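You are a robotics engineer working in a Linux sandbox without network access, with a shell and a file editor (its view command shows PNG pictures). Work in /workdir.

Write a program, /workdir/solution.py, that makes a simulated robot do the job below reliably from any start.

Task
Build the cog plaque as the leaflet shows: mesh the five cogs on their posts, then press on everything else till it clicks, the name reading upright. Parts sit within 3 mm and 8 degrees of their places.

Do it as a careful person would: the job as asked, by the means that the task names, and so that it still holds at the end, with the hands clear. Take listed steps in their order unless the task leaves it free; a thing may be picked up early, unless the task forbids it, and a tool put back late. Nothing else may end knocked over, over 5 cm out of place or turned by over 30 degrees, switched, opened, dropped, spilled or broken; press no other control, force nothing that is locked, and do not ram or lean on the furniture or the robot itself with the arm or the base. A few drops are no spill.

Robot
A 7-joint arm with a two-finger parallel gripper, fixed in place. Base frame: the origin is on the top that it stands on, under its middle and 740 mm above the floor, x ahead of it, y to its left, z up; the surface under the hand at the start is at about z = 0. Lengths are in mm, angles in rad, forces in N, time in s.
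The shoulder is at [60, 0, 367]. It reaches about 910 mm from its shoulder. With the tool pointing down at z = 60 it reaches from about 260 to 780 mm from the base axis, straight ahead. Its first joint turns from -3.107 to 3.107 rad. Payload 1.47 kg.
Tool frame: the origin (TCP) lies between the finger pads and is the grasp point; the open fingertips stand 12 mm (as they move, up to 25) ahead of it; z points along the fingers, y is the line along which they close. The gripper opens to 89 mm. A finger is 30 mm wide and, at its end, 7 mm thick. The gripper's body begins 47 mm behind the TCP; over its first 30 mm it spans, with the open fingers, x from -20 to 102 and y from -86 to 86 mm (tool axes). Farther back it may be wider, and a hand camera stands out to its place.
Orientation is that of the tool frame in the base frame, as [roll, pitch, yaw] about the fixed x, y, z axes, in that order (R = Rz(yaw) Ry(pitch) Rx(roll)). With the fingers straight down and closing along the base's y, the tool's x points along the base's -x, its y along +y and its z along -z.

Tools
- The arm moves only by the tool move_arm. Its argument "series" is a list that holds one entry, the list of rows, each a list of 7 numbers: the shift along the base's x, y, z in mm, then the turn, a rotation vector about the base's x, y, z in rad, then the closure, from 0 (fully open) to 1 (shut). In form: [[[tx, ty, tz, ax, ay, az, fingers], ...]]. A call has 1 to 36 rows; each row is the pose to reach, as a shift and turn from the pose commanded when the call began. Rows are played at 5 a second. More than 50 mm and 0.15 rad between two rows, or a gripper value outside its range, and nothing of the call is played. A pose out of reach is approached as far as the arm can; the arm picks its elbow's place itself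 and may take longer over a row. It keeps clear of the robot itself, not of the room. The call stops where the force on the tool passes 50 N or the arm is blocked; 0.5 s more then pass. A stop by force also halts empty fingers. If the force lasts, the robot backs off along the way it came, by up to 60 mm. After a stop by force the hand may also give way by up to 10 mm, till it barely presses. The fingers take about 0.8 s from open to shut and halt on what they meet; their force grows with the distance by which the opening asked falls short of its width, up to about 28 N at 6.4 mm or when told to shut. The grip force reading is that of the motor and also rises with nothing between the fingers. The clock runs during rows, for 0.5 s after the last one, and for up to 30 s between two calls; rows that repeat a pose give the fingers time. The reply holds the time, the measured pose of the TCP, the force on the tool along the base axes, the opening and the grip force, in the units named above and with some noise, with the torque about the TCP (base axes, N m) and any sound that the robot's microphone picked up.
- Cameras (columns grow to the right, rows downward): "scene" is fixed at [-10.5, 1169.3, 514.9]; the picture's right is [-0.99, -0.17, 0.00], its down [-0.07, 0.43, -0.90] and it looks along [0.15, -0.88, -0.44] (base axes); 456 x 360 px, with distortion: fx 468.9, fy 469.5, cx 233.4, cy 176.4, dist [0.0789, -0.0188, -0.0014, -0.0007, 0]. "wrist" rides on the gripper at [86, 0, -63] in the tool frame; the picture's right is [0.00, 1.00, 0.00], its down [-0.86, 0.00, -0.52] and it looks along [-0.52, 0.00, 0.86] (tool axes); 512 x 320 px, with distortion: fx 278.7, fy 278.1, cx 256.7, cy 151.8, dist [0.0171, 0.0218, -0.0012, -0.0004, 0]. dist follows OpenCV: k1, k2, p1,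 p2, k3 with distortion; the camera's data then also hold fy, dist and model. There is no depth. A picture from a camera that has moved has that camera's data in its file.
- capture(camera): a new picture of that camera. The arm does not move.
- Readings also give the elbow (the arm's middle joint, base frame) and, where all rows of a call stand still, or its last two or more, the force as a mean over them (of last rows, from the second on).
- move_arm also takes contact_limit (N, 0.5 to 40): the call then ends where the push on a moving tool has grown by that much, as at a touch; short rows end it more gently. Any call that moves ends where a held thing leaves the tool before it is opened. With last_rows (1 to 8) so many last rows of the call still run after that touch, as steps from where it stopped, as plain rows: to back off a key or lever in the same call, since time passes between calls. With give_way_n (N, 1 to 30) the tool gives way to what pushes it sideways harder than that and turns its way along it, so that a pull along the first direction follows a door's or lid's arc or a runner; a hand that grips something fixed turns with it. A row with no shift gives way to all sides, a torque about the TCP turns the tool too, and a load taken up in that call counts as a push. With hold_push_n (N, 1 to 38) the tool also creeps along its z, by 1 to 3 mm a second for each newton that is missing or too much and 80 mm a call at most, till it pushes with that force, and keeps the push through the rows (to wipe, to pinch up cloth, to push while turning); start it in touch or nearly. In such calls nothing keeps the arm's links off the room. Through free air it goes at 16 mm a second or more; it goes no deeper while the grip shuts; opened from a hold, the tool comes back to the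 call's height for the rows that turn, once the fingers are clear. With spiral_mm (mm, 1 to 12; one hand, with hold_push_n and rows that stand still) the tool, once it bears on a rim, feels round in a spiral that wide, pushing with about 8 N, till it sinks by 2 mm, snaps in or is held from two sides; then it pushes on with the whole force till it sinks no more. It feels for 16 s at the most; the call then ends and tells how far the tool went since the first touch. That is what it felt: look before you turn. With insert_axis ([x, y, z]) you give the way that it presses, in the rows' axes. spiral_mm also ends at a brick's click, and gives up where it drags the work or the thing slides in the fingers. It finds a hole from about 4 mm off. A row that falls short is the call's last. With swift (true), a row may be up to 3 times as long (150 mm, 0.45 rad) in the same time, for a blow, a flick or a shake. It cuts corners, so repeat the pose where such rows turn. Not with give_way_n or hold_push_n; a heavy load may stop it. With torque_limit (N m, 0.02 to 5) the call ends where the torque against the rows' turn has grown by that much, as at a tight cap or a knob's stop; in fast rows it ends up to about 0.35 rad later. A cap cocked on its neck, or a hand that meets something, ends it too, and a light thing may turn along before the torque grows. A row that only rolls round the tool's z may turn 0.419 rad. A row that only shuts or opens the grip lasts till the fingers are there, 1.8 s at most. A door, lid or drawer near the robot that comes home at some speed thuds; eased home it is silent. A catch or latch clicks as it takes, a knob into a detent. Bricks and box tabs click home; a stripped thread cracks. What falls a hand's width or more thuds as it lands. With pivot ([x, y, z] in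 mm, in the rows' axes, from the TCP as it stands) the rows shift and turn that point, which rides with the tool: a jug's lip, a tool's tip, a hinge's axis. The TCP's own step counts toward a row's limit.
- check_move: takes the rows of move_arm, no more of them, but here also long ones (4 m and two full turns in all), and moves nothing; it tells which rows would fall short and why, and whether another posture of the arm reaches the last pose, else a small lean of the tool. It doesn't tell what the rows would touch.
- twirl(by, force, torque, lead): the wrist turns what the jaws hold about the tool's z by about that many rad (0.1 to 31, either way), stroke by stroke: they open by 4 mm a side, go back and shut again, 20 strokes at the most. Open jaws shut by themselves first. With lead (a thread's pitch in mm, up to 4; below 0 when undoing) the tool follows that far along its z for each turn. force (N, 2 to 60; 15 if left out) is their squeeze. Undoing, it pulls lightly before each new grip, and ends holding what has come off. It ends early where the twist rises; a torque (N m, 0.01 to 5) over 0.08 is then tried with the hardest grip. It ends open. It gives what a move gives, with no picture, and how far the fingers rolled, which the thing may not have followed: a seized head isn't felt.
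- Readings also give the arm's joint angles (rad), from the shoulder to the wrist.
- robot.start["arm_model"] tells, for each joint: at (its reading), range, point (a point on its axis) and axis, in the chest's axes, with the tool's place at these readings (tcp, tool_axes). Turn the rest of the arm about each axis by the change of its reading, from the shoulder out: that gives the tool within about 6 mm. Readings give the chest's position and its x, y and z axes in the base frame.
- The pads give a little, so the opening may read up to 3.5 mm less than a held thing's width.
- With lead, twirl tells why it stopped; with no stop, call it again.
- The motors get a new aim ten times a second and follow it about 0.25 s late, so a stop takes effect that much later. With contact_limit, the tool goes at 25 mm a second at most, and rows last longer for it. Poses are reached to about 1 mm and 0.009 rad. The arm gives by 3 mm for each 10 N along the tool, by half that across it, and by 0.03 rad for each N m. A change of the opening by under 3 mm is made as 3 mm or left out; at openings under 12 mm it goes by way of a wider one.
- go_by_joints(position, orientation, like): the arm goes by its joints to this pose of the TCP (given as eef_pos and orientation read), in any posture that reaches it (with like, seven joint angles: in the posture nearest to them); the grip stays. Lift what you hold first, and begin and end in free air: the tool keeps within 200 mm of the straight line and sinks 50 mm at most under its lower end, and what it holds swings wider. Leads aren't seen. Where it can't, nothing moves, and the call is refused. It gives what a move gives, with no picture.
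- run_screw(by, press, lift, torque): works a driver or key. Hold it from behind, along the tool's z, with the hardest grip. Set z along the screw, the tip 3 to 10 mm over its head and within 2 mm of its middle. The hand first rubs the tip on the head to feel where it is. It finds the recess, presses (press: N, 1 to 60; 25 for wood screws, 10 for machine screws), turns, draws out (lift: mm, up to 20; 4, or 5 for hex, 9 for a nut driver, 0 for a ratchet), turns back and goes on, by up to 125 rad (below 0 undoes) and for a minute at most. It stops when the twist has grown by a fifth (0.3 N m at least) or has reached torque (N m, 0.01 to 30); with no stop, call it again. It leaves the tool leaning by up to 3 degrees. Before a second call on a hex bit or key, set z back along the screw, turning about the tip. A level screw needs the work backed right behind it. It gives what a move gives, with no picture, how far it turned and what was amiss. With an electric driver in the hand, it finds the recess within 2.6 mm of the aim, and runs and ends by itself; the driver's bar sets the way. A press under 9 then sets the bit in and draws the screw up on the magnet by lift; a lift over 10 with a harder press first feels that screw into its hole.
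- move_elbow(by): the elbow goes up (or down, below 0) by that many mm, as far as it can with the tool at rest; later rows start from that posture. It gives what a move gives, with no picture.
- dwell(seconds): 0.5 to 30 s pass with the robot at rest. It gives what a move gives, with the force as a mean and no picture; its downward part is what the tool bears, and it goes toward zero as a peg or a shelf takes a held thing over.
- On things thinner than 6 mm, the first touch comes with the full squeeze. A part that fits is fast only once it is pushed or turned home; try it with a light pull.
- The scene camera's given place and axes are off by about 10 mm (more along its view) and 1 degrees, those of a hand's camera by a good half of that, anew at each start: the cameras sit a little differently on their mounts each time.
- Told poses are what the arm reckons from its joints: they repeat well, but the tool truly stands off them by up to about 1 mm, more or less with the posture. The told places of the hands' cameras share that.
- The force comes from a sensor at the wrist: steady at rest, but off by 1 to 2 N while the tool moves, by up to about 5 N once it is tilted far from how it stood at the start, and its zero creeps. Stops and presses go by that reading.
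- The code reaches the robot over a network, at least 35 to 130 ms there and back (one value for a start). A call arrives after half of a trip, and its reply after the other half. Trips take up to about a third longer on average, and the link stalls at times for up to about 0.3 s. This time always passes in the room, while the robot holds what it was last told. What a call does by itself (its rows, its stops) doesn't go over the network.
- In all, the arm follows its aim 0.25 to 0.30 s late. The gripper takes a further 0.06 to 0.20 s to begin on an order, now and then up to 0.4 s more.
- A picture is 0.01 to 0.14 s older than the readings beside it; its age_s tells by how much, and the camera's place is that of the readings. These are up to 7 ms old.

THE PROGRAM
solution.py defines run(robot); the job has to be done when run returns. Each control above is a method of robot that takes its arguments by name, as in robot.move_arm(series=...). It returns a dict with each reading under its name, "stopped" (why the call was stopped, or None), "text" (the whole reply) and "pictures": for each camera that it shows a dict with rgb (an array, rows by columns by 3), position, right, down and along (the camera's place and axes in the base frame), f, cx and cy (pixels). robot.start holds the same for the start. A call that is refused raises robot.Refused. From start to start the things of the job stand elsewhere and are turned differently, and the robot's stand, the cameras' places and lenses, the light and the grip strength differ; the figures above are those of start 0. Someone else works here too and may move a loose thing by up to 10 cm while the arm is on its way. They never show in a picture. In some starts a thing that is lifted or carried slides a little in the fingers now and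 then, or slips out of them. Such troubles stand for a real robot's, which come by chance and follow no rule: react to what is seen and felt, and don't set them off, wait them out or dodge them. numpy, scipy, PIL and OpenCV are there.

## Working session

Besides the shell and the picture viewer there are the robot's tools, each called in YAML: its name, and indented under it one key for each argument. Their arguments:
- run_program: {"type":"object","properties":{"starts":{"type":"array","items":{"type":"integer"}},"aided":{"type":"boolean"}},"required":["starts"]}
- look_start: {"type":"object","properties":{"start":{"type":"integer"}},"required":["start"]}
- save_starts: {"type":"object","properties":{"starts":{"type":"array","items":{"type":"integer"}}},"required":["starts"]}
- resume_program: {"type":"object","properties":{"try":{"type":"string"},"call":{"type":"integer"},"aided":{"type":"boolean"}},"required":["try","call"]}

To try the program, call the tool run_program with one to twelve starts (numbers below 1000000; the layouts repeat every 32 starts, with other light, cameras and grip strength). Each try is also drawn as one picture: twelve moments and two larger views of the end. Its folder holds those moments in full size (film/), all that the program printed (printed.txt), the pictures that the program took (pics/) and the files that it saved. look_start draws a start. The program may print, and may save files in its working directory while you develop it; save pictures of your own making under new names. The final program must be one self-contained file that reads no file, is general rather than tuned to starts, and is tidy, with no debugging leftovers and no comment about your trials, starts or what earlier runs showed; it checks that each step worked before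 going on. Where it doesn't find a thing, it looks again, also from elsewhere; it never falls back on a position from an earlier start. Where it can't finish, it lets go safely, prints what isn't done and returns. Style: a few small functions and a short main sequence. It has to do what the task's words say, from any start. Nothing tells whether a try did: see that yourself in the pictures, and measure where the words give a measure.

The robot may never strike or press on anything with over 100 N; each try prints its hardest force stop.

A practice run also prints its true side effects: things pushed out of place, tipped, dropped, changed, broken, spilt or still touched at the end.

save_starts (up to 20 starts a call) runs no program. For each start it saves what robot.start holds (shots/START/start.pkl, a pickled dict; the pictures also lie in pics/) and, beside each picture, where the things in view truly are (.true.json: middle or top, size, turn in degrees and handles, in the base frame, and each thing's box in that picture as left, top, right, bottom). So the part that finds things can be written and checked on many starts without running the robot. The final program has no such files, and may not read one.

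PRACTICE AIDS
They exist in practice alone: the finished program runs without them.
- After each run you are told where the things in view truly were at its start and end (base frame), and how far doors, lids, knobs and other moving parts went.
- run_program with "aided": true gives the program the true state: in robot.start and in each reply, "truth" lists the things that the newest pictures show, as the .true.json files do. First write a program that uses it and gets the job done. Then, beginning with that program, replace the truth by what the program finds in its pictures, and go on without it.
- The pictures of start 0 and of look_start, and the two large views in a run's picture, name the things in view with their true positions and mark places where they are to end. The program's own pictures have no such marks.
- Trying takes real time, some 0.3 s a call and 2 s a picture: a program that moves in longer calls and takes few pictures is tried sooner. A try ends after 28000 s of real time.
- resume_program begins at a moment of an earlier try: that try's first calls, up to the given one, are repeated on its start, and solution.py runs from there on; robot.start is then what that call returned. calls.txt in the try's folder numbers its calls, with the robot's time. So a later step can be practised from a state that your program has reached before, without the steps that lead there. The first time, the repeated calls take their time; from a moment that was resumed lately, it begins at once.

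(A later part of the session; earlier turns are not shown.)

View /workdir/pics/a.png

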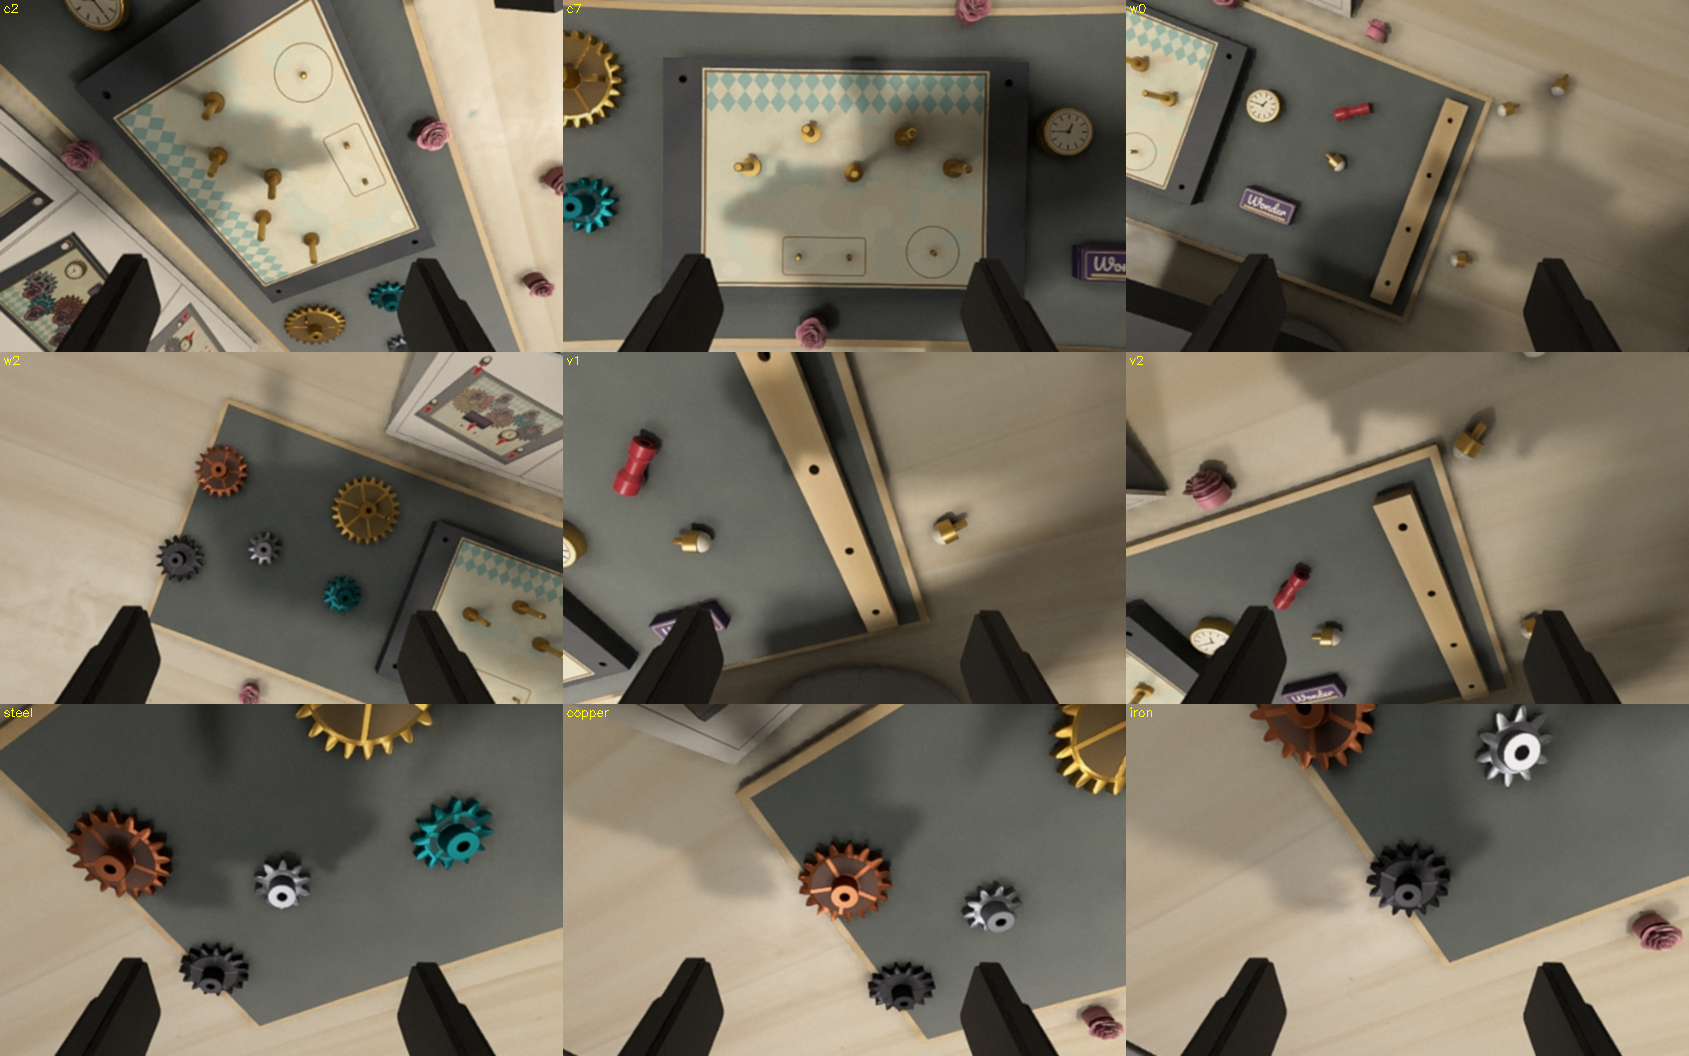

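```bash
cd /workdir; cat > dev/cam0.py <<'E'
import numpy as np, cv2, pickle
from scipy.spatial.transform import Rotation as Rot
from scipy.optimize import least_squares
from scipy import ndimage as ndi
np.set_printoptions(precision=2, suppress=True, linewidth=160)
class View:
    def __init__(s,f,cam='wrist'):
        rep=pickle.load(open(f,'rb')); s.rep=rep; p=rep['pictures'][cam]; s.pic=p; s.rgb=p['rgb']
        s.R0=Rot.from_matrix(np.array([p['right'],p['down'],p['along']]).T).as_matrix(); s.p0=np.array(p['position']); s.fix(np.zeros(6))
    def fix(s,m):
        s.R=s.R0@Rot.from_rotvec(m[3:]).as_matrix(); s.p=s.p0+s.R0@m[:3]; return s
    def proj(s,X):
        c=(np.asarray(X,float)-s.p)@s.R; x=c[...,0]/c[...,2]; y=c[...,1]/c[...,2]; k1,k2,p1,p2,k3=s.pic['dist']; r=x*x+y*y; g=1+r*(k1+r*(k2+r*k3))
        return np.stack([s.pic['f']*(x*g+2*p1*x*y+p2*(r+2*x*x))+s.pic['cx'],s.pic['fy']*(y*g+p1*(r+2*y*y)+2*p2*x*y)+s.pic['cy']],-1)
    def ray(s,uv):
        p=s.pic; K=np.array([[p['f'],0,p['cx']],[0,p['fy'],p['cy']],[0,0,1]])
        n=cv2.undistortPoints(np.array(uv,float).reshape(-1,1,2),K,np.array(p['dist']))[:,0]
        d=np.c_[n,np.ones(len(n))]@s.R.T; return d/np.linalg.norm(d,axis=1)[:,None]
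    def at(s,uv,z):
        d=s.ray(uv); return s.p+d*((z-s.p[2])/d[:,2])[:,None]
    def ortho(s,o,ex,ey,xr,yr,res):
        xs=np.arange(xr[0],xr[1]+1e-6,res); ys=np.arange(yr[1],yr[0]-1e-6,-res)
        P=np.array(o)+xs[None,:,None]*np.array(ex)+ys[:,None,None]*np.array(ey)
        uv=s.proj(P).astype(np.float32); return cv2.remap(s.rgb,uv[...,0],uv[...,1],cv2.INTER_CUBIC)
def grid(im,xr,yr,res,st=10):
    im=im.copy()
    for x in range(int(np.ceil(xr[0]/st)*st),int(xr[1])+1,st):
        u=int(round((x-xr[0])/res)); cv2.line(im,(u,0),(u,6),(255,255,0)); cv2.putText(im,str(x),(u-10,18),0,0.33,(255,255,0))
        for y in range(int(np.ceil(yr[0]/st)*st),int(yr[1])+1,st):
            v=int(round((yr[1]-y)/res)); cv2.circle(im,(u,v),1,(0,0,255),-1); cv2.putText(im,str(y),(0,v+3),0,0.33,(255,255,0))
    return im
E
cat > dev/a1.py <<'E'
from cam0 import *
import sys
D='../runs/007_start0/'
V=[View(D+f'c{i}.pkl') for i in range(14)]
# corner holes by dark blobs
H=np.array([[-116,-70],[116,-70],[116,70],[-116,70.]])
def w(P,x):
    c,s=np.cos(x[3]),np.sin(x[3]); return np.c_[x[0]+c*P[:,0]-s*P[:,1],x[1]+s*P[:,0]+c*P[:,1],np.full(len(P),x[2])]
x0=np.array([279,275,18,-np.pi/2]); obs=[]
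for i,v in enumerate(V):
    g=np.log(v.rgb.astype(float).mean(2)+5); r=ndi.gaussian_filter(g,4)-ndi.gaussian_filter(g,1.3)
    for j,uv in enumerate(v.proj(w(H,x0))):
        u,t=np.round(uv).astype(int)
        if not(14<u<498 and 14<t<306): continue
        p=r[t-9:t+10,u-9:u+10]; a,b=np.unravel_index(p.argmax(),p.shape); a+=t-9;b+=u-9
        if p.max()<0.3: continue
        q=np.clip(r[a-5:a+6,b-5:b+6]-0.3*p.max(),0,None); c=ndi.center_of_mass(q); obs.append((i,j,b-5+c[1],a-5+c[0]))
def res(x):
    for v in V: v.fix(x[:6])
    Hh=H/np.abs(H)*x[10:12]
    return np.concatenate([V[i].proj(w(Hh[j:j+1],x[6:10]))[0]-(u,t) for i,j,u,t in obs])
s=least_squares(res,np.r_[np.zeros(6),x0,116,70],loss='soft_l1',f_scale=0.5,x_scale=[1,1,1,.005,.005,.005,1,1,1,.005,1,1])
np.set_printoptions(precision=4)
print(len(obs),s.x,np.median(np.abs(s.fun)),np.abs(s.fun).max())
x=s.x; res(x); c,sn=np.cos(x[9]),np.sin(x[9])
O=np.array([v.ortho(x[6:9],[c,sn,0],[-sn,c,0],(-135,135),(-90,90),0.17) for v in V])
im=np.median(O,0).astype(np.uint8); np.save('plq.npy',im)
cv2.imwrite('../pics/a.png',grid(im[:,:,::-1],(-135,135),(-90,90),0.17))
E
cd dev; python3 a1.py
```

```text
32 [  1.9511  -5.423   -0.7922   0.0104  -0.0054  -0.0127 279.8009 275.177   18.5284  -1.5707 115.2359  69.5559] 0.18749610719201826 1.2112132743381068
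```

View /workdir/pics/a.png

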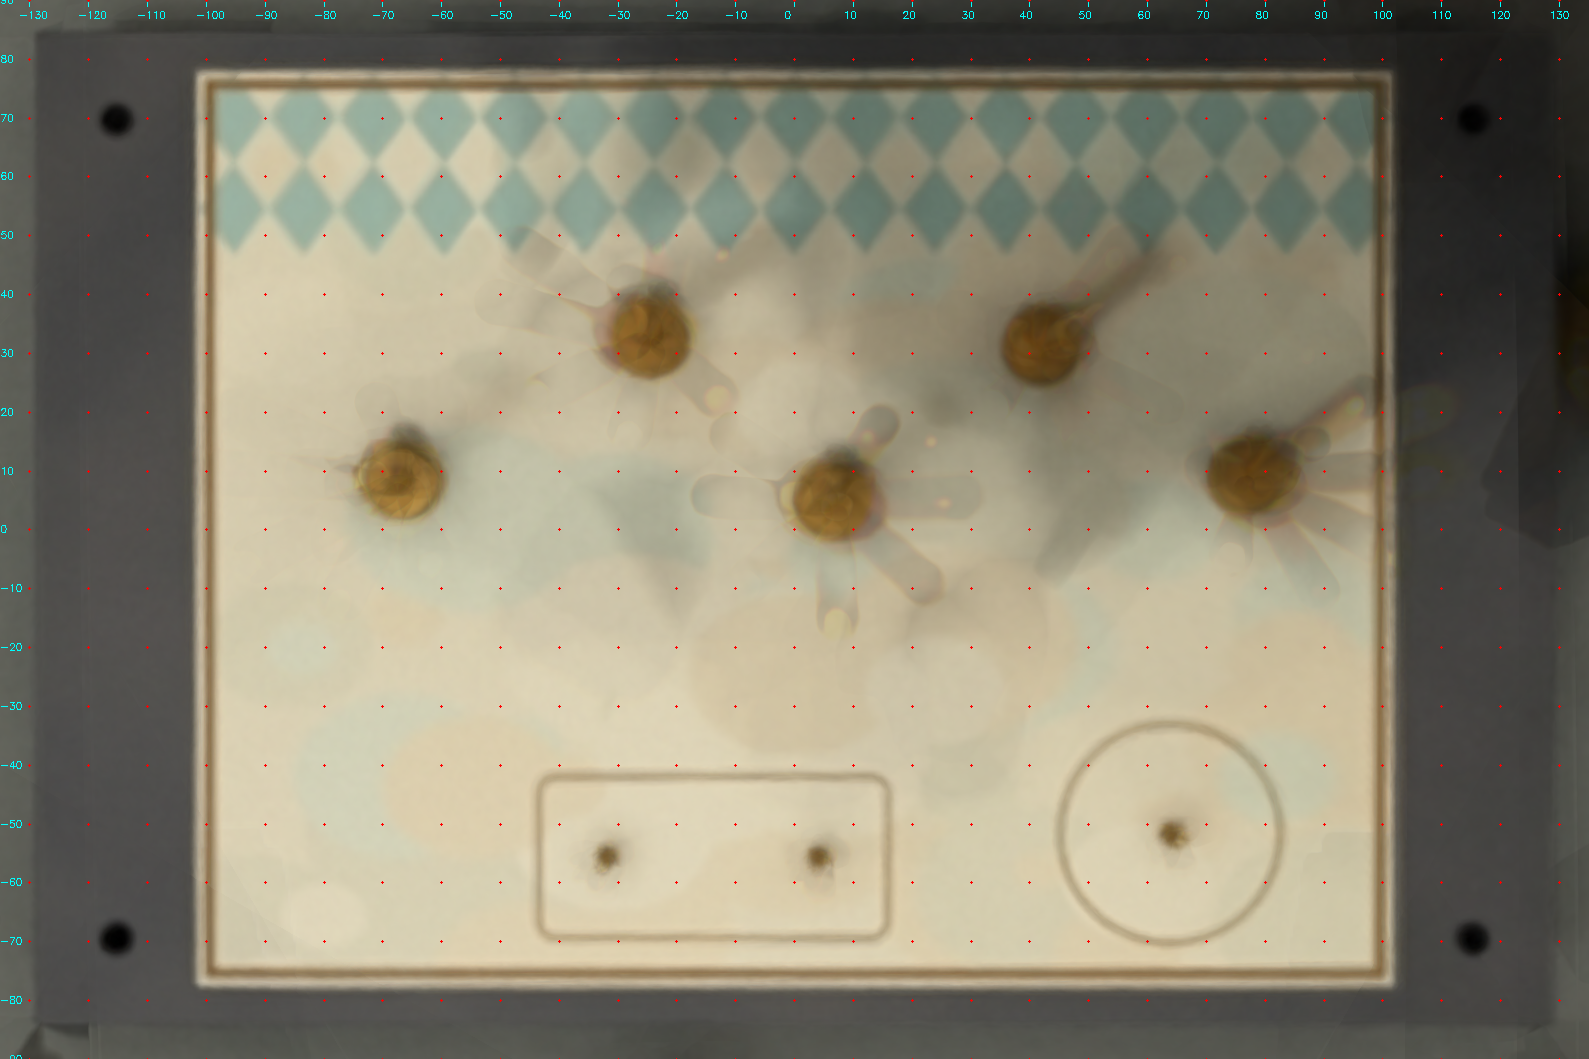

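```bash
cd /workdir/dev; cat > a2.py <<'E'
from cam0 import *
im=np.load('plq.npy').astype(float).mean(2); k=116/115.2359
xs=(np.arange(im.shape[1])*0.17-135)*k; ys=(90-np.arange(im.shape[0])*0.17)*k
def prof(x0,x1,y0,y1,ax):
    s=im[(ys>=y0)&(ys<=y1)][:,(xs>=x0)&(xs<=x1)].mean(ax); c=xs[(xs>=x0)&(xs<=x1)] if ax==0 else ys[(ys>=y0)&(ys<=y1)]
    g=ndi.gaussian_filter1d(s,1,order=1); 
    e=[(round(c[i],2),round(g[i],1)) for i in range(1,len(s)-1) if abs(g[i])>1.0 and abs(g[i])>abs(g[i-1]) and abs(g[i])>=abs(g[i+1])]
    m=[(round(c[i],2),round(s[i])) for i in range(1,len(s)-1) if s[i]<s[i-1] and s[i]<=s[i+1] and s[max(0,i-9):i].max()-s[i]>8 and s[i:i+9].max()-s[i]>8]
    print((x0,x1,y0,y1),'edges',np.array(e).tolist(),'min',np.array(m).tolist(),s[0].round(),s[-1].round())
prof(-107,-93,-60,-20,0);prof(93,107,-60,-20,0);prof(-90,-50,-83,-70,1);prof(-73,-71,42,83,1);prof(-80,-50,54,55,0);prof(-80,-50,70,71,0)
prof(-50,22,-52,-48,0);prof(-25,-5,-73,-38,1);prof(40,88,-53,-51,0);prof(63,66,-74,-28,1);prof(-40,10,-57,-55,0);prof(-33,-31,-62,-50,1);prof(-122,-110,-71,-69,0)
E
python3 a2.py
```

```text
(-107, -93, -60, -20) edges [[-102.7, 11.9], [-100.81, -10.6], [-99.27, 10.1]] min [[-100.3, 115.0], [-99.96, 115.0]] 79.0 201.0
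(93, 107, -60, -20) edges [[99.06, -7.7], [99.58, -9.5], [101.12, 6.8], [102.66, -10.5], [104.71, -1.3]] min [[100.09, 108.0]] 186.0 69.0
(-90, -50, -83, -70) edges [[-75.05, -10.7], [-76.59, 9.5], [-78.48, -12.2]] min [[-75.91, 120.0]] 202.0 83.0
(-73, -71, 42, 83) edges [[78.62, 11.3], [77.08, -9.3], [75.37, 8.9], [63.9, 2.2], [61.85, -2.3], [47.64, 2.1]] min [[76.22, 101.0]] 66.0 190.0
(-80, -50, 54, 55) edges [[-79.08, 2.5], [-77.2, -2.2], [-66.93, 3.5], [-65.22, -3.3], [-54.61, 3.3], [-53.24, -3.3]] min [] 165.0 160.0
(-80, -50, 70, 71) edges [[-78.91, 3.0], [-77.2, -2.8], [-66.93, 3.4], [-65.22, -3.5], [-54.78, 3.2], [-53.41, -4.0]] min [] 162.0 156.0
(-50, 22, -52, -48) edges [[-44.34, -5.6], [-42.97, 6.1], [15.21, -4.5], [16.92, 5.1]] min [[-43.66, 161.0], [16.07, 163.0]] 201.0 195.0
(-25, -5, -73, -38) edges [[-41.51, -6.4], [-42.88, 6.7], [-69.24, -6.5], [-70.43, 5.8]] min [[-42.03, 164.0], [-69.75, 166.0]] 203.0 204.0
(40, 88, -53, -51) edges [[44.3, -4.5], [44.82, -4.6], [46.18, 6.0], [62.61, -9.3], [65.52, 5.5], [67.06, 5.5], [69.12, 1.4], [82.29, -6.2], [83.66, 4.4], [84.0, 4.4]] min [[45.67, 160.0], [64.49, 84.0], [83.15, 156.0]] 197.0 191.0
(63, 66, -74, -28) edges [[-32.61, -5.9], [-33.98, 5.4], [-34.84, 3.1], [-49.21, -4.5], [-50.07, -8.1], [-51.44, -2.3], [-53.15, 5.2], [-54.18, 7.4], [-58.11, 1.4], [-69.24, -3.8], [-69.92, -7.1], [-71.29, 6.2]] min [[-33.13, 156.0], [-33.47, 155.0], [-51.95, 91.0], [-70.61, 158.0]] 187.0 196.0
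(-40, 10, -57, -55) edges [[-33.73, -9.9], [-30.14, 8.4], [-27.57, 1.3], [-1.73, -1.0], [-1.39, -1.0], [2.2, -9.3], [2.72, -8.8], [4.94, 4.9], [5.63, 6.8], [6.48, 6.1], [9.39, 1.7]] min [[-32.02, 91.0], [4.09, 86.0]] 205.0 189.0
(-33, -31, -62, -50) edges [[-51.27, -1.3], [-54.35, -9.7], [-57.6, 8.0], [-59.14, 4.0]] min [[-55.72, 91.0]] 201.0 201.0
(-122, -110, -71, -69) edges [[-118.78, -7.2], [-113.31, 6.5]] min [] 77.0 78.0
```

```bash
cd /workdir/dev; cat > truth.py <<'E'
import json,pickle,numpy as np
def things(s):
    T={}
    for c in('scene','wrist'):
        for t in json.load(open(f'/workdir/shots/{s}/pics/000_{c}.true.json'))['things']:
            T[(t['name'],tuple(t['centre']))]=t
    return list(T.values())
def plaque(s):
    b=[t for t in things(s) if t['name']=='brass cog'][0]['centre']
    if b[1]>400: return np.array([279,round((b[1]-200-25)/50)*50+25.,-np.pi/2])
    if b[1]<0: return np.array([round((b[0]-200-25)/50)*50+25.,-279,np.pi])
    return np.array([498,103,-0.75*np.pi])
def local(s,p):
    P=plaque(s); c,sn=np.cos(P[2]),np.sin(P[2]); d=np.array(p[:2])-P[:2]; return np.array([c*d[0]+sn*d[1],-sn*d[0]+c*d[1]])
E
cat > a3.py <<'E'
from truth import *
from cam0 import *
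from collections import Counter
print(Counter(tuple(plaque(s).round(2)) for s in range(32)))
im=np.full((760,1200,3),255,np.uint8)
def px(p): return (int(p[0]+560),int(300-p[1]))
cv2.rectangle(im,px((-130,-85)),px((130,85)),(0,0,0));cv2.rectangle(im,px((-390,-135)),px((370,135)),(0,0,0))
for x in range(-500,601,100): cv2.putText(im,str(x),px((x,280)),0,.4,(0,0,0))
for y in range(-400,300,100): cv2.putText(im,str(y),px((-555,y)),0,.4,(0,0,0))
for s in range(32):
    for b in ((0,0),(60,0)): cv2.circle(im,px(local(s,b)),4,(0,0,0),-1 if b[0] else 1)
    for t in things(s):
        n=t['name']
        if 'plaque' in n or 'leaflet' in n or 'cog ' in n: 
            if 'slate' not in n: print(s,t)
            continue
        c={'cog':(0,140,0),'cap':(200,100,255),'pin':(0,170,220),'knob':(0,0,255),'dial':(200,200,0),'plate':(160,0,100)}[n.split()[-1]]
        cv2.circle(im,px(local(s,t['centre'])),5,c,-1 if t['tilt']>5 and 'pin' not in n else 1)
cv2.imwrite('../pics/a.png',im)
# scene ortho medians in plaque frame
class SV(View):
    def __init__(s,n): View.__init__(s,f'/workdir/shots/{n}/start.pkl','scene')
E
python3 a3.py
```

```text
Counter({(np.float64(279.0), np.float64(275.0), np.float64(-1.57)): 9, (np.float64(279.0), np.float64(325.0), np.float64(-1.57)): 7, (np.float64(498.0), np.float64(103.0), np.float64(-2.36)): 6, (np.float64(425.0), np.float64(-279.0), np.float64(3.14)): 5, (np.float64(279.0), np.float64(375.0), np.float64(-1.57)): 3, (np.float64(325.0), np.float64(-279.0), np.float64(3.14)): 1, (np.float64(279.0), np.float64(225.0), np.float64(-1.57)): 1})
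27 {'name': 'cog plaque leaflet', 'centre': [538.0, 305.0, 133.0], 'size': [420.0, 193.0, 265.0], 'yaw': -90.0, 'tilt': 0, 'foot_top_z': [0.0, 265.0], 'box': [243, 75, 541, 329]}
28 {'name': 'cog plaque leaflet', 'centre': [533.0, 318.0, 133.0], 'size': [420.0, 193.0, 265.0], 'yaw': -90.0, 'tilt': 0, 'foot_top_z': [0.0, 265.0], 'box': [268, 28, 539, 291]}
```

View /workdir/pics/a.png

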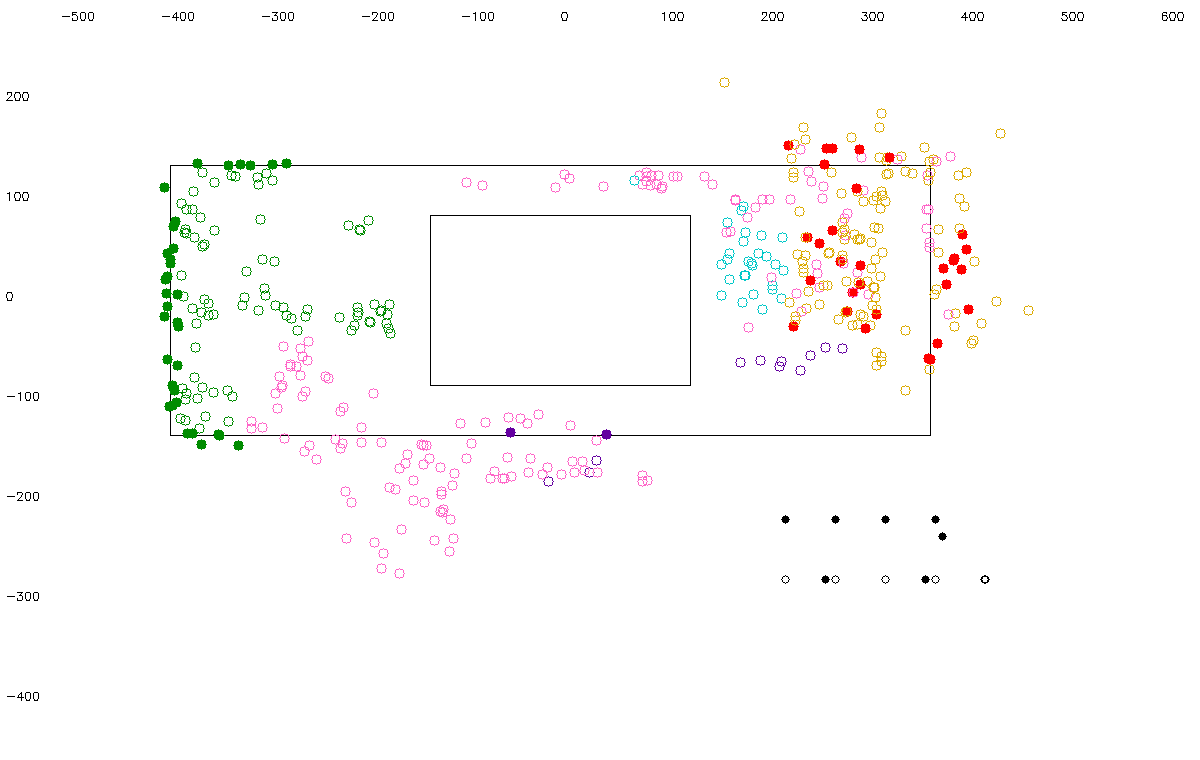

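```bash
cd /workdir/dev; cat > a4.py <<'E'
from truth import *
from cam0 import *
def box(im,v,lo,hi,f=lambda p:p,col=(0,255,0),k=2):
    import itertools
    C=np.array(list(itertools.product(*zip(lo,hi))),float)
    for i in range(8):
        for b in(1,2,4):
            if not i&b:
                P=f(np.linspace(C[i],C[i|b],12)); 
                if (((P-v.p)@v.R)[:,2]<50).any(): continue
                cv2.polylines(im,[np.round((v.proj(P)+.5)*k).astype(np.int32)],False,col,1)
ims=[]
for s in (4,13,20,9):
    v=View(f'/workdir/shots/{s}/start.pkl','scene'); im=cv2.resize(v.rgb[:,:,::-1],None,fx=2,fy=2,interpolation=cv2.INTER_CUBIC)
    P=plaque(s); R=Rot.from_euler('z',P[2]).as_matrix(); f=lambda p:p@R.T+[P[0],P[1],0]
    # align by plaque truth: skip
    box(im,v,(-130,-85,6),(130,85,18),f); box(im,v,(-390,-135,0),(370,135,6),f)
    box(im,v,(-150,-130,65),(160,130,100),col=(0,0,255))
    box(im,v,(-210,160,0),(210,353,265),f,col=(255,0,0))
    ims.append(im)
cv2.imwrite('../pics/a.png',np.vstack([np.hstack(ims[:2]),np.hstack(ims[2:])]))
E
python3 a4.py
```

```text
(no output)
```

View /workdir/pics/a.png

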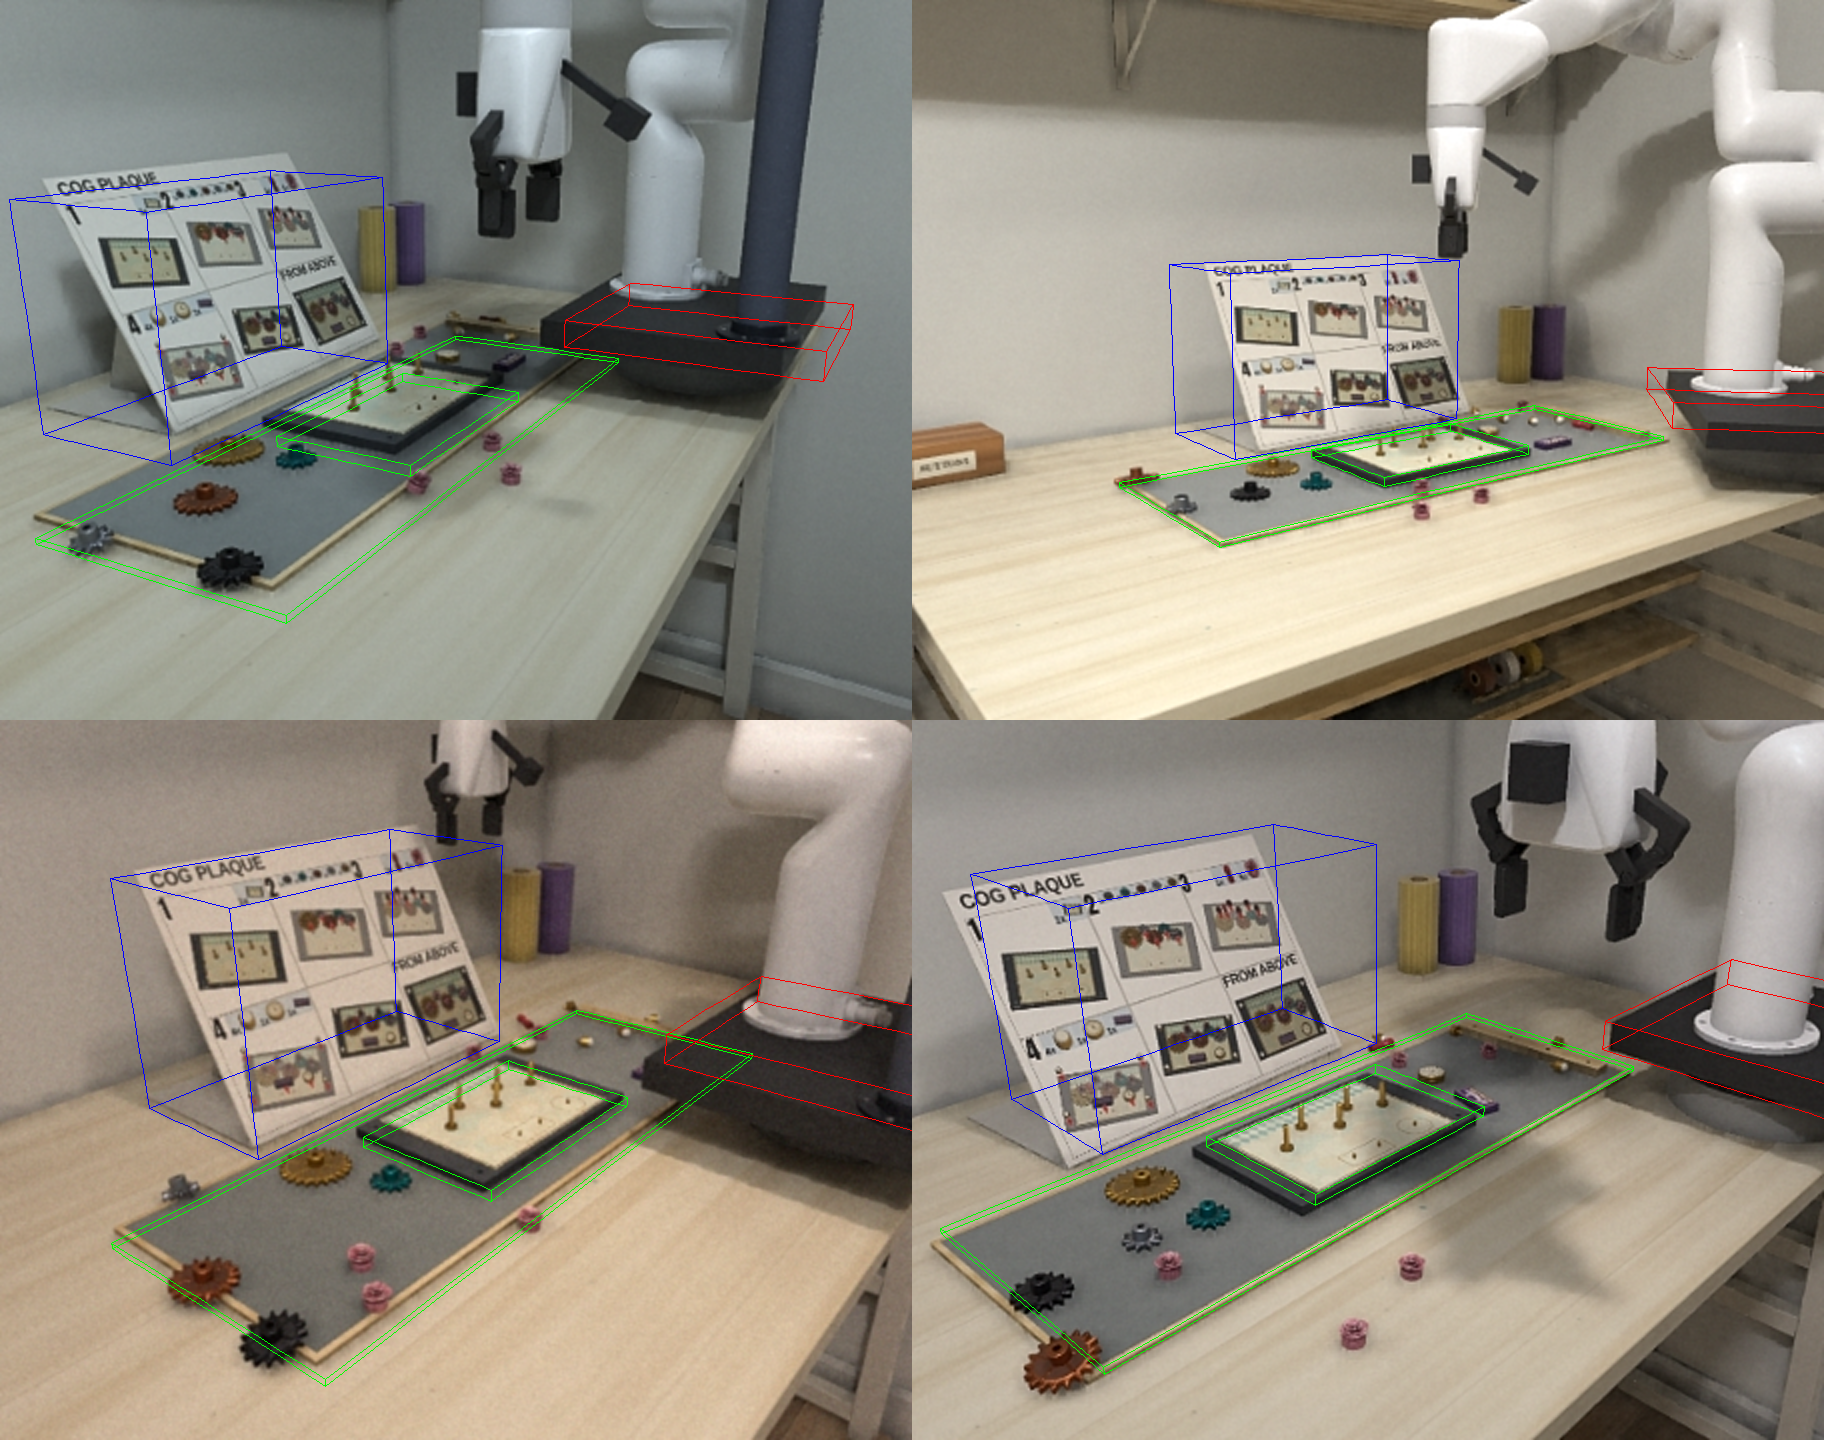

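```bash
mkdir -p /workdir/src; cd /workdir/src; cat > 10_base.py <<'E'
"""Build the cog plaque: five meshed cogs, crank knob, rose caps, pearl pins, dial and name plate.

Lengths are in mm. A pose is a 4x4 matrix. The plaque's frame has its origin in the middle of its
face, x to the reader's right and y towards the leaflet. A part's frame has its origin in the middle
of its foot and z along its axis.
"""
import cv2
import numpy as np
from scipy import ndimage
from scipy.optimize import least_squares
from scipy.spatial.transform import Rotation

X, Y, Z = np.eye(3)
rad = np.radians


class Trouble(Exception):
    """A step did not work out."""


# ---------------------------------------------------------------- poses

def pose(at=(0, 0, 0), turn=(0, 0, 0)):
    """The pose with this origin and this rotation vector."""
    T = np.eye(4)
    T[:3, :3] = cv2.Rodrigues(np.array(turn, float))[0]
    T[:3, 3] = at
    return T


def inv(T):
    return np.linalg.inv(T)


def apply(T, points):
    return np.asarray(points, float) @ T[:3, :3].T + T[:3, 3]


def turn_of(T):
    return Rotation.from_matrix(T[..., :3, :3]).as_rotvec()


def yaw_of(T):
    return np.arctan2(T[1, 0], T[0, 0])


def shifted(T, by):
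    """The pose moved along the base's axes."""
    return pose(by) @ T


def heading(angle):
    angle = np.asarray(angle, float)
    return np.stack([np.cos(angle), np.sin(angle), 0 * angle], -1)


def unit(v):
    return v / np.maximum(np.linalg.norm(v, axis=-1, keepdims=True), 1e-9)


def wrap(angle, period=2 * np.pi):
    return (angle + period / 2) % period - period / 2


def hand_pose(at, yaw, tilt=0.0):
    """Fingers down, the camera's side facing yaw; a tilt above 0 raises the camera's side."""
    return pose(at, Z * yaw) @ np.diag([1.0, -1, -1, 1]) @ pose(turn=Y * tilt)

E
cat > 20_camera.py <<'E'

# ---------------------------------------------------------------- pictures

class Shot:
    """One picture and the camera that took it. mount is the correction of the camera's told pose."""

    def __init__(self, picture, mount=np.eye(4)):
        self.rgb = np.asarray(picture["rgb"]).astype(np.float32)
        axes = np.array([picture["right"], picture["down"], picture["along"]], float).T
        self.told = pose(picture["position"], Rotation.from_matrix(axes).as_rotvec())
        self.focal = np.array([picture["f"], picture.get("fy", picture["f"])])
        self.middle = np.array([picture["cx"], picture["cy"]])
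        self.dist = np.array(picture.get("dist", np.zeros(5)), float)
        self.size = np.array(self.rgb.shape[1::-1])
        self.hidden = np.zeros(self.rgb.shape[:2], np.uint8)
        self.remount(mount)

    def remount(self, mount):
        self.pose = self.told @ mount
        self.eye = self.pose[:3, 3]

    def project(self, points):
        c = (np.asarray(points, float) - self.eye) @ self.pose[:3, :3]
        depth = np.maximum(c[..., 2], 1.0)
        x, y = np.clip(c[..., 0] / depth, -2, 2), np.clip(c[..., 1] / depth, -2, 2)
        k1, k2, p1, p2, k3 = self.dist
        r = x * x + y * y
        bounded = np.minimum(r, 1.5)
        gain = 1 + bounded * (k1 + bounded * (k2 + bounded * k3))
        return np.stack([x * gain + 2 * p1 * x * y + p2 * (r + 2 * x * x),
                         y * gain + 2 * p2 * x * y + p1 * (r + 2 * y * y)], -1) * self.focal + self.middle

    def sees(self, pixels, border=2):
        inside = ((pixels >= border) & (pixels <= self.size - 1 - border)).all(-1)
        at = np.clip(np.round(pixels), 0, self.size - 1).astype(int)
        return inside & (self.hidden[at[..., 1], at[..., 0]] == 0)

    def flatten(self, plane, half, step):
        """The picture as a map of a pose's xy plane (rows along y), and where that map is valid."""
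        xs, ys = (np.arange(-round(h / step), round(h / step) + 1) * step for h in half)
        pixels = self.project(apply(plane, np.stack(np.broadcast_arrays(xs, ys[:, None], 0.0), -1)))
        return sample(self.rgb, pixels), self.sees(pixels)

    def grain(self, point):
        """The size of a pixel at this point."""
        return np.linalg.norm(point - self.eye) / self.focal[0]


def sample(image, pixels):
    return cv2.remap(image, pixels.astype(np.float32), None, cv2.INTER_LINEAR, borderMode=cv2.BORDER_REPLICATE)


def blur(image, sigma):
    return cv2.GaussianBlur(image, (0, 0), sigma)


def peak(score):
    """The highest value of a map and its column and row, to a fraction of a cell."""
    _, best, _, (u, v) = cv2.minMaxLoc(score)
    at = np.array([u, v], float)
    if 0 < u < score.shape[1] - 1 and 0 < v < score.shape[0] - 1:
        for k, (low, high) in enumerate([score[v, [u - 1, u + 1]], score[[v - 1, v + 1], u]]):
            at[k] += 0.5 * (high - low) / max(2 * best - low - high, 1e-9)
    return best, at

E
cat > 30_plaque.py <<'E'

# ---------------------------------------------------------------- the plaque

PLAQUE_HALF = (130, 85)
PLAQUE_TOP = 18.0
HOLES = [(-116, -70), (-116, 70), (116, 70), (116, -70)]
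DIAL_AT, NAME_AT = (64.2, -52), (-14, -56)
MARKS = ([(x, y, 9) for x, y in HOLES] + [(x, y, 11) for x in (-97, 97) for y in (-72, 72)]
         + [(x, 66, 14) for x in (-66, -30, 6, 42, 72)] + [(*DIAL_AT, 22)]
         + [(x, y, 8) for x in (-41, 13) for y in (-45, -69)])


def draw_plaque(step=0.125, half=(160, 115)):
    """The red channel of the bare plaque on its mat, seen from above."""
    x = np.arange(-half[0], half[0] + step / 2, step, dtype=np.float32)[None, :]
    y = np.arange(-half[1], half[1] + step / 2, step, dtype=np.float32)[:, None]
    face = np.where((abs(x) < PLAQUE_HALF[0]) & (abs(y) < PLAQUE_HALF[1]), 72, 100).astype(np.float32)
    face[(abs(x) < 102.5) & (abs(y) < 78.5)] = 220
    frame = np.maximum(abs(x) - 100.05, abs(y) - 76.05)
    face[(abs(wrap(x, 12)) / 5.6 + abs(wrap(y - 55, 16)) / 8 < 1) & (y > 47) & (frame < 0)] = 150
    face[abs(frame) < 0.75] = 120
    u, v = abs(x - NAME_AT[0]) - 27, abs(y - NAME_AT[1]) - 11
    face[abs(np.hypot(np.maximum(u, 0), np.maximum(v, 0)) - 2.9) < 0.3] = 130
    face[abs(np.hypot(x - DIAL_AT[0], y - DIAL_AT[1]) - 18.8) < 0.3] = 130
    face[np.hypot(abs(x) - HOLES[2][0], abs(y) - HOLES[2][1]) < 2.75] = 15
    return blur(face, 1.5)[::4, ::4]


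FACE, FACE_STEP = draw_plaque(), 0.5


def detail(red, sigma):
    """An image without its slow changes of light."""
    level = np.log(red + 25)
    return blur(level, sigma / 4) - blur(level, sigma)


def find_plaque(shot, around, half, step):
    """The pose at which the plaque fits a picture best, and how well, from -1 to 1."""
    plane = pose([around[0], around[1], PLAQUE_TOP])
    rgb, valid = shot.flatten(plane, (half, half), step)
    seen = detail(rgb[..., 0], 16 / step) * valid
    seen += np.random.default_rng(0).normal(0, 0.02, seen.shape).astype(np.float32)
    model = detail(blur(FACE, 0.5 * step / FACE_STEP), 16 / FACE_STEP)
    n = round(150 / step)
    best = (-1, None)
    for yaw in rad(np.arange(0, 360, 3)):
        cells = np.stack(np.broadcast_arrays(np.arange(-n, n + 1), np.arange(-n, n + 1)[:, None], 0), -1)
        local = apply(pose(turn=-Z * yaw), cells * step)[..., :2]
        pattern = sample(model, local / FACE_STEP + np.array(FACE.shape[::-1]) // 2)
        pattern *= (abs(local) < np.add(PLAQUE_HALF, 4)).all(-1)
        score, at = peak(cv2.matchTemplate(seen, pattern, cv2.TM_CCOEFF_NORMED))
        if score > best[0]:
            best = (score, plane @ pose([*((at + n - round(half / step)) * step), 0], Z * yaw))
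    return best[1], best[0]


def find_marks(shot, plaque, reach):
    """The printed marks and holes that a picture shows: their places on the plaque and their pixels."""
    middle = np.array(FACE.shape[::-1]) // 2
    rgb, valid = shot.flatten(plaque, middle * FACE_STEP, FACE_STEP)
    seen = detail(rgb[..., 0], 5)
    places, pixels = [], []
    for x, y, half in MARKS:
        u, v = middle + np.round(np.array([x, y]) / FACE_STEP).astype(int)
        n, m = round(half / FACE_STEP), round((half + reach) / FACE_STEP)
        if not valid[v - n - 4:v + n + 5, u - n - 4:u + n + 5].all():
            continue
        place = np.array([*((np.array([u, v]) - middle) * FACE_STEP), 0])
        soft = 0.7 * shot.grain(apply(plaque, place)) / FACE_STEP
        pattern = detail(blur(FACE[v - n - 16:v + n + 17, u - n - 16:u + n + 17], soft), 5)[16:-16, 16:-16]
        score, at = peak(cv2.matchTemplate(seen[v - m:v + m + 1, u - m:u + m + 1], pattern, cv2.TM_CCOEFF_NORMED))
        if score > 0.68 and abs(at - (m - n)).max() < m - n:
            places.append(place)
            pixels.append(shot.project(apply(plaque, place + [*((at - (m - n)) * FACE_STEP), 0])))
    return np.reshape(places, (-1, 3)), np.reshape(pixels, (-1, 2))


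def fit_plaque(shot, plaque, reaches=(4, 2)):
    """The plaque's pose as this picture shows it, or None if too few of its marks agree."""
    for reach in reaches:
        places, pixels = find_marks(shot, plaque, reach)
        if len(places) < 3:
            return None

        def moved(v):
            return plaque @ pose(v[:3], Z * v[3] / 100)

        fit = least_squares(lambda v: np.r_[(shot.project(apply(moved(v), places)) - pixels).ravel(), v[2:] * 0.15],
                            np.zeros(4), loss="cauchy", f_scale=0.5)
        plaque = moved(fit.x)
    agreeing = np.linalg.norm(fit.fun[:-2].reshape(-1, 2), axis=1) < 1.2
    return plaque if agreeing.sum() >= max(3, 0.6 * len(agreeing)) else None


def calibrate(shots, plaque):
    """The hand camera's mount and the plaque's pose, from pictures of the plaque taken from several sides."""
    marks = []
    for shot in shots:
        rough, _ = find_plaque(shot, plaque[:2, 3], 190, 1.5)
        near = fit_plaque(shot, rough, (5, 4))
        marks.append(find_marks(shot, rough if near is None else near, 4))
    if sum(len(places) >= 6 for places, _ in marks) < 3:
        raise Trouble("the plaque's print is not seen well enough")

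    def unpack(v):
        return pose(v[:3], v[3:6] / 100), plaque @ pose(v[6:9], Z * v[9] / 100)

    def misfit(v):
        mount, where = unpack(v)
        for shot in shots:
            shot.remount(mount)
        errors = [(shot.project(apply(where, places)) - pixels).ravel() for shot, (places, pixels) in zip(shots, marks)]
        return np.concatenate(errors + [v[:3] * 0.05])

    first = least_squares(misfit, np.zeros(10), loss="soft_l1")
    return unpack(least_squares(misfit, first.x, loss="cauchy", f_scale=0.7).x)

E
cd ../dev; cat > load.py <<'E'
import glob,pickle,json,time,sys
for _f in sorted(glob.glob('/workdir/src/[0-8]*.py')): exec(compile(open(_f).read(),_f,'exec'))
np.set_printoptions(precision=2, suppress=True, linewidth=170)
def pkl(f,cam='wrist',mount=np.eye(4)): return Shot(pickle.load(open(f,'rb'))['pictures'][cam],mount)
def png(f,mount=np.eye(4)):
    d=json.load(open(f[:-4]+'.json')); d['rgb']=cv2.imread(f)[:,:,::-1]; return Shot(d,mount)
def save(f,im): cv2.imwrite('/workdir/pics/'+f,np.clip(im,0,255).astype(np.uint8)[...,::-1] if im.ndim==3 else np.clip(im,0,255).astype(np.uint8))
def tile(ims,cols):
    h=max(i.shape[0] for i in ims); w=max(i.shape[1] for i in ims)
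    ims=[cv2.copyMakeBorder(np.clip(i,0,255).astype(np.uint8),0,h-i.shape[0],0,w-i.shape[1],0) for i in ims]
    while len(ims)%cols: ims.append(np.zeros_like(ims[0]))
    return np.vstack([np.hstack(ims[i:i+cols]) for i in range(0,len(ims),cols)])
def v6(T): return np.r_[T[:3,3],np.degrees(turn_of(T))]
E
cat > a5.py <<'E'
from load import *
import truth
t=time.time()
for s in range(32):
    sh=pkl(f'../shots/{s}/start.pkl','scene'); P,sc=find_plaque(sh,(300,0),750,5); T=truth.plaque(s)
    print(s,round(sc,2),(P[:2,3]-T[:2]).round(),round(np.degrees(wrap(yaw_of(P)-T[2]))),end=' | ')
print(time.time()-t)
S=[pkl(f'../runs/007_start0/c{i}.pkl') for i in range(14)]
P,sc=find_plaque(S[0],(300,250),300,2); print(v6(P),sc)
for idx in (range(14),(0,4,6,10),(1,3,7,11),(2,6,7,12),(5,7,9),(3,7,11,6)):
    t=time.time(); M,Q=calibrate([S[i] for i in idx],P); print(v6(M),v6(Q),time.time()-t)
M,Q=calibrate(S,P); pickle.dump((M,Q),open('cal0.pkl','wb'))
for s in S:
    s.remount(M); R=fit_plaque(s,Q); pl,px=find_marks(s,R,2); print(len(pl),v6(inv(Q)@R),np.std(s.project(apply(R,pl))-px,0))
E
python3 a5.py
```

```text
0 0.4 [-549. -321.] -99 | 1 0.55 [ 35. -10.] 0 | 2 0.65 [ 11. -11.] 0 | 3 0.48 [27. 71.] 0 | 4 0.45 [ 70. -17.] -90 | 5 0.66 [-12.   1.] -3 | 6 0.58 [-11.  48.] 0 | 7 0.71 [27.  9.] 3 | 8 0.61 [11.  3.] 0 | 9 0.63 [24. 11.] 0 | 10 0.53 [48. 15.] 0 | 11 0.42 [-493. -427.] 87 | 12 0.53 [-17. -47.] 0 | 13 0.55 [-7. 14.] 0 | 14 0.49 [ 616. -784.] -48 | 15 0.65 [15.  0.] 0 | 16 0.62 [-14.  11.] 0 | 17 0.57 [  1. -27.] 0 | 18 0.64 [-9. 26.] 0 | 19 0.63 [16. 11.] 0 | 20 0.58 [  9. -11.] -3 | 21 0.56 [ 11. -28.] 0 | 22 0.68 [-16.  -4.] 0 | 23 0.54 [-37.  55.] 0 | 24 0.6 [21. 13.] 0 | 25 0.58 [-20.  47.] 0 | 26 0.56 [-16.  33.] 0 | 27 0.56 [-20. -19.] -3 | 28 0.63 [-3. -1.] 0 | 29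 0.5 [-271. -791.] -3 | 30 0.49 [-798. -673.] 108 | 31 0.58 [-3. 39.] 0 | 5.9136962890625
[288.64 275.23  18.    -0.    -0.   -90.  ] 0.6913293600082397
[ 1.09 -5.88 -2.39  0.52 -0.14 -0.87] [279.89 275.13  18.9    0.     0.   -89.83] 7.580477952957153
[ 1.24 -2.3  -8.04  0.56 -0.19 -0.64] [279.94 275.19  25.37  -0.    -0.   -90.09] 2.0954360961914062
[ 1.56 -5.91 -1.87  0.51 -0.21  0.02] [279.86 275.11  18.47  -0.    -0.   -90.73] 2.130650758743286
[ 1.05 -6.3  -2.06  0.43 -0.14 -0.81] [279.98 275.19  18.65   0.     0.   -89.87] 2.1190619468688965
[ 0.98 -6.37 -2.47  0.4  -0.08 -0.92] [279.91 274.97  18.98   0.     0.   -89.77] 1.6199612617492676
[ 1.75 -5.93 -2.69  0.49 -0.23  0.15] [279.83 275.    19.32  -0.    -0.   -90.85] 2.1388087272644043
18 [-0.22  0.22  0.02  0.    0.   -0.  ] [0.11 0.28]
14 [-0.09 -0.04 -0.07  0.    0.   -0.01] [0.12 0.23]
16 [-0.07  0.05 -0.04  0.    0.    0.  ] [0.16 0.13]
16 [0.11 0.14 0.03 0.   0.   0.03] [0.11 0.1 ]
14 [ 0.08 -0.01 -0.09  0.    0.   -0.02] [0.12 0.16]
16 [ 0.    0.04 -0.08  0.    0.   -0.02] [0.1  0.13]
18 [ 0.27  0.01  0.1   0.    0.   -0.02] [0.12 0.18]
14 [-0.   -0.03  0.22  0.    0.    0.04] [0.13 0.12]
14 [-0.09 -0.29 -0.1   0.    0.    0.04] [0.15 0.19]
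16 [ 0.24 -0.2  -0.27  0.    0.   -0.03] [0.1  0.13]
16 [-0.03 -0.   -0.08  0.    0.   -0.03] [0.14 0.16]
16 [ 0.12 -0.24  0.05  0.    0.    0.  ] [0.15 0.11]
16 [-0.11  0.14 -0.02  0.    0.    0.02] [0.12 0.19]
16 [ 0.03 -0.14  0.16  0.    0.    0.01] [0.13 0.21]
```

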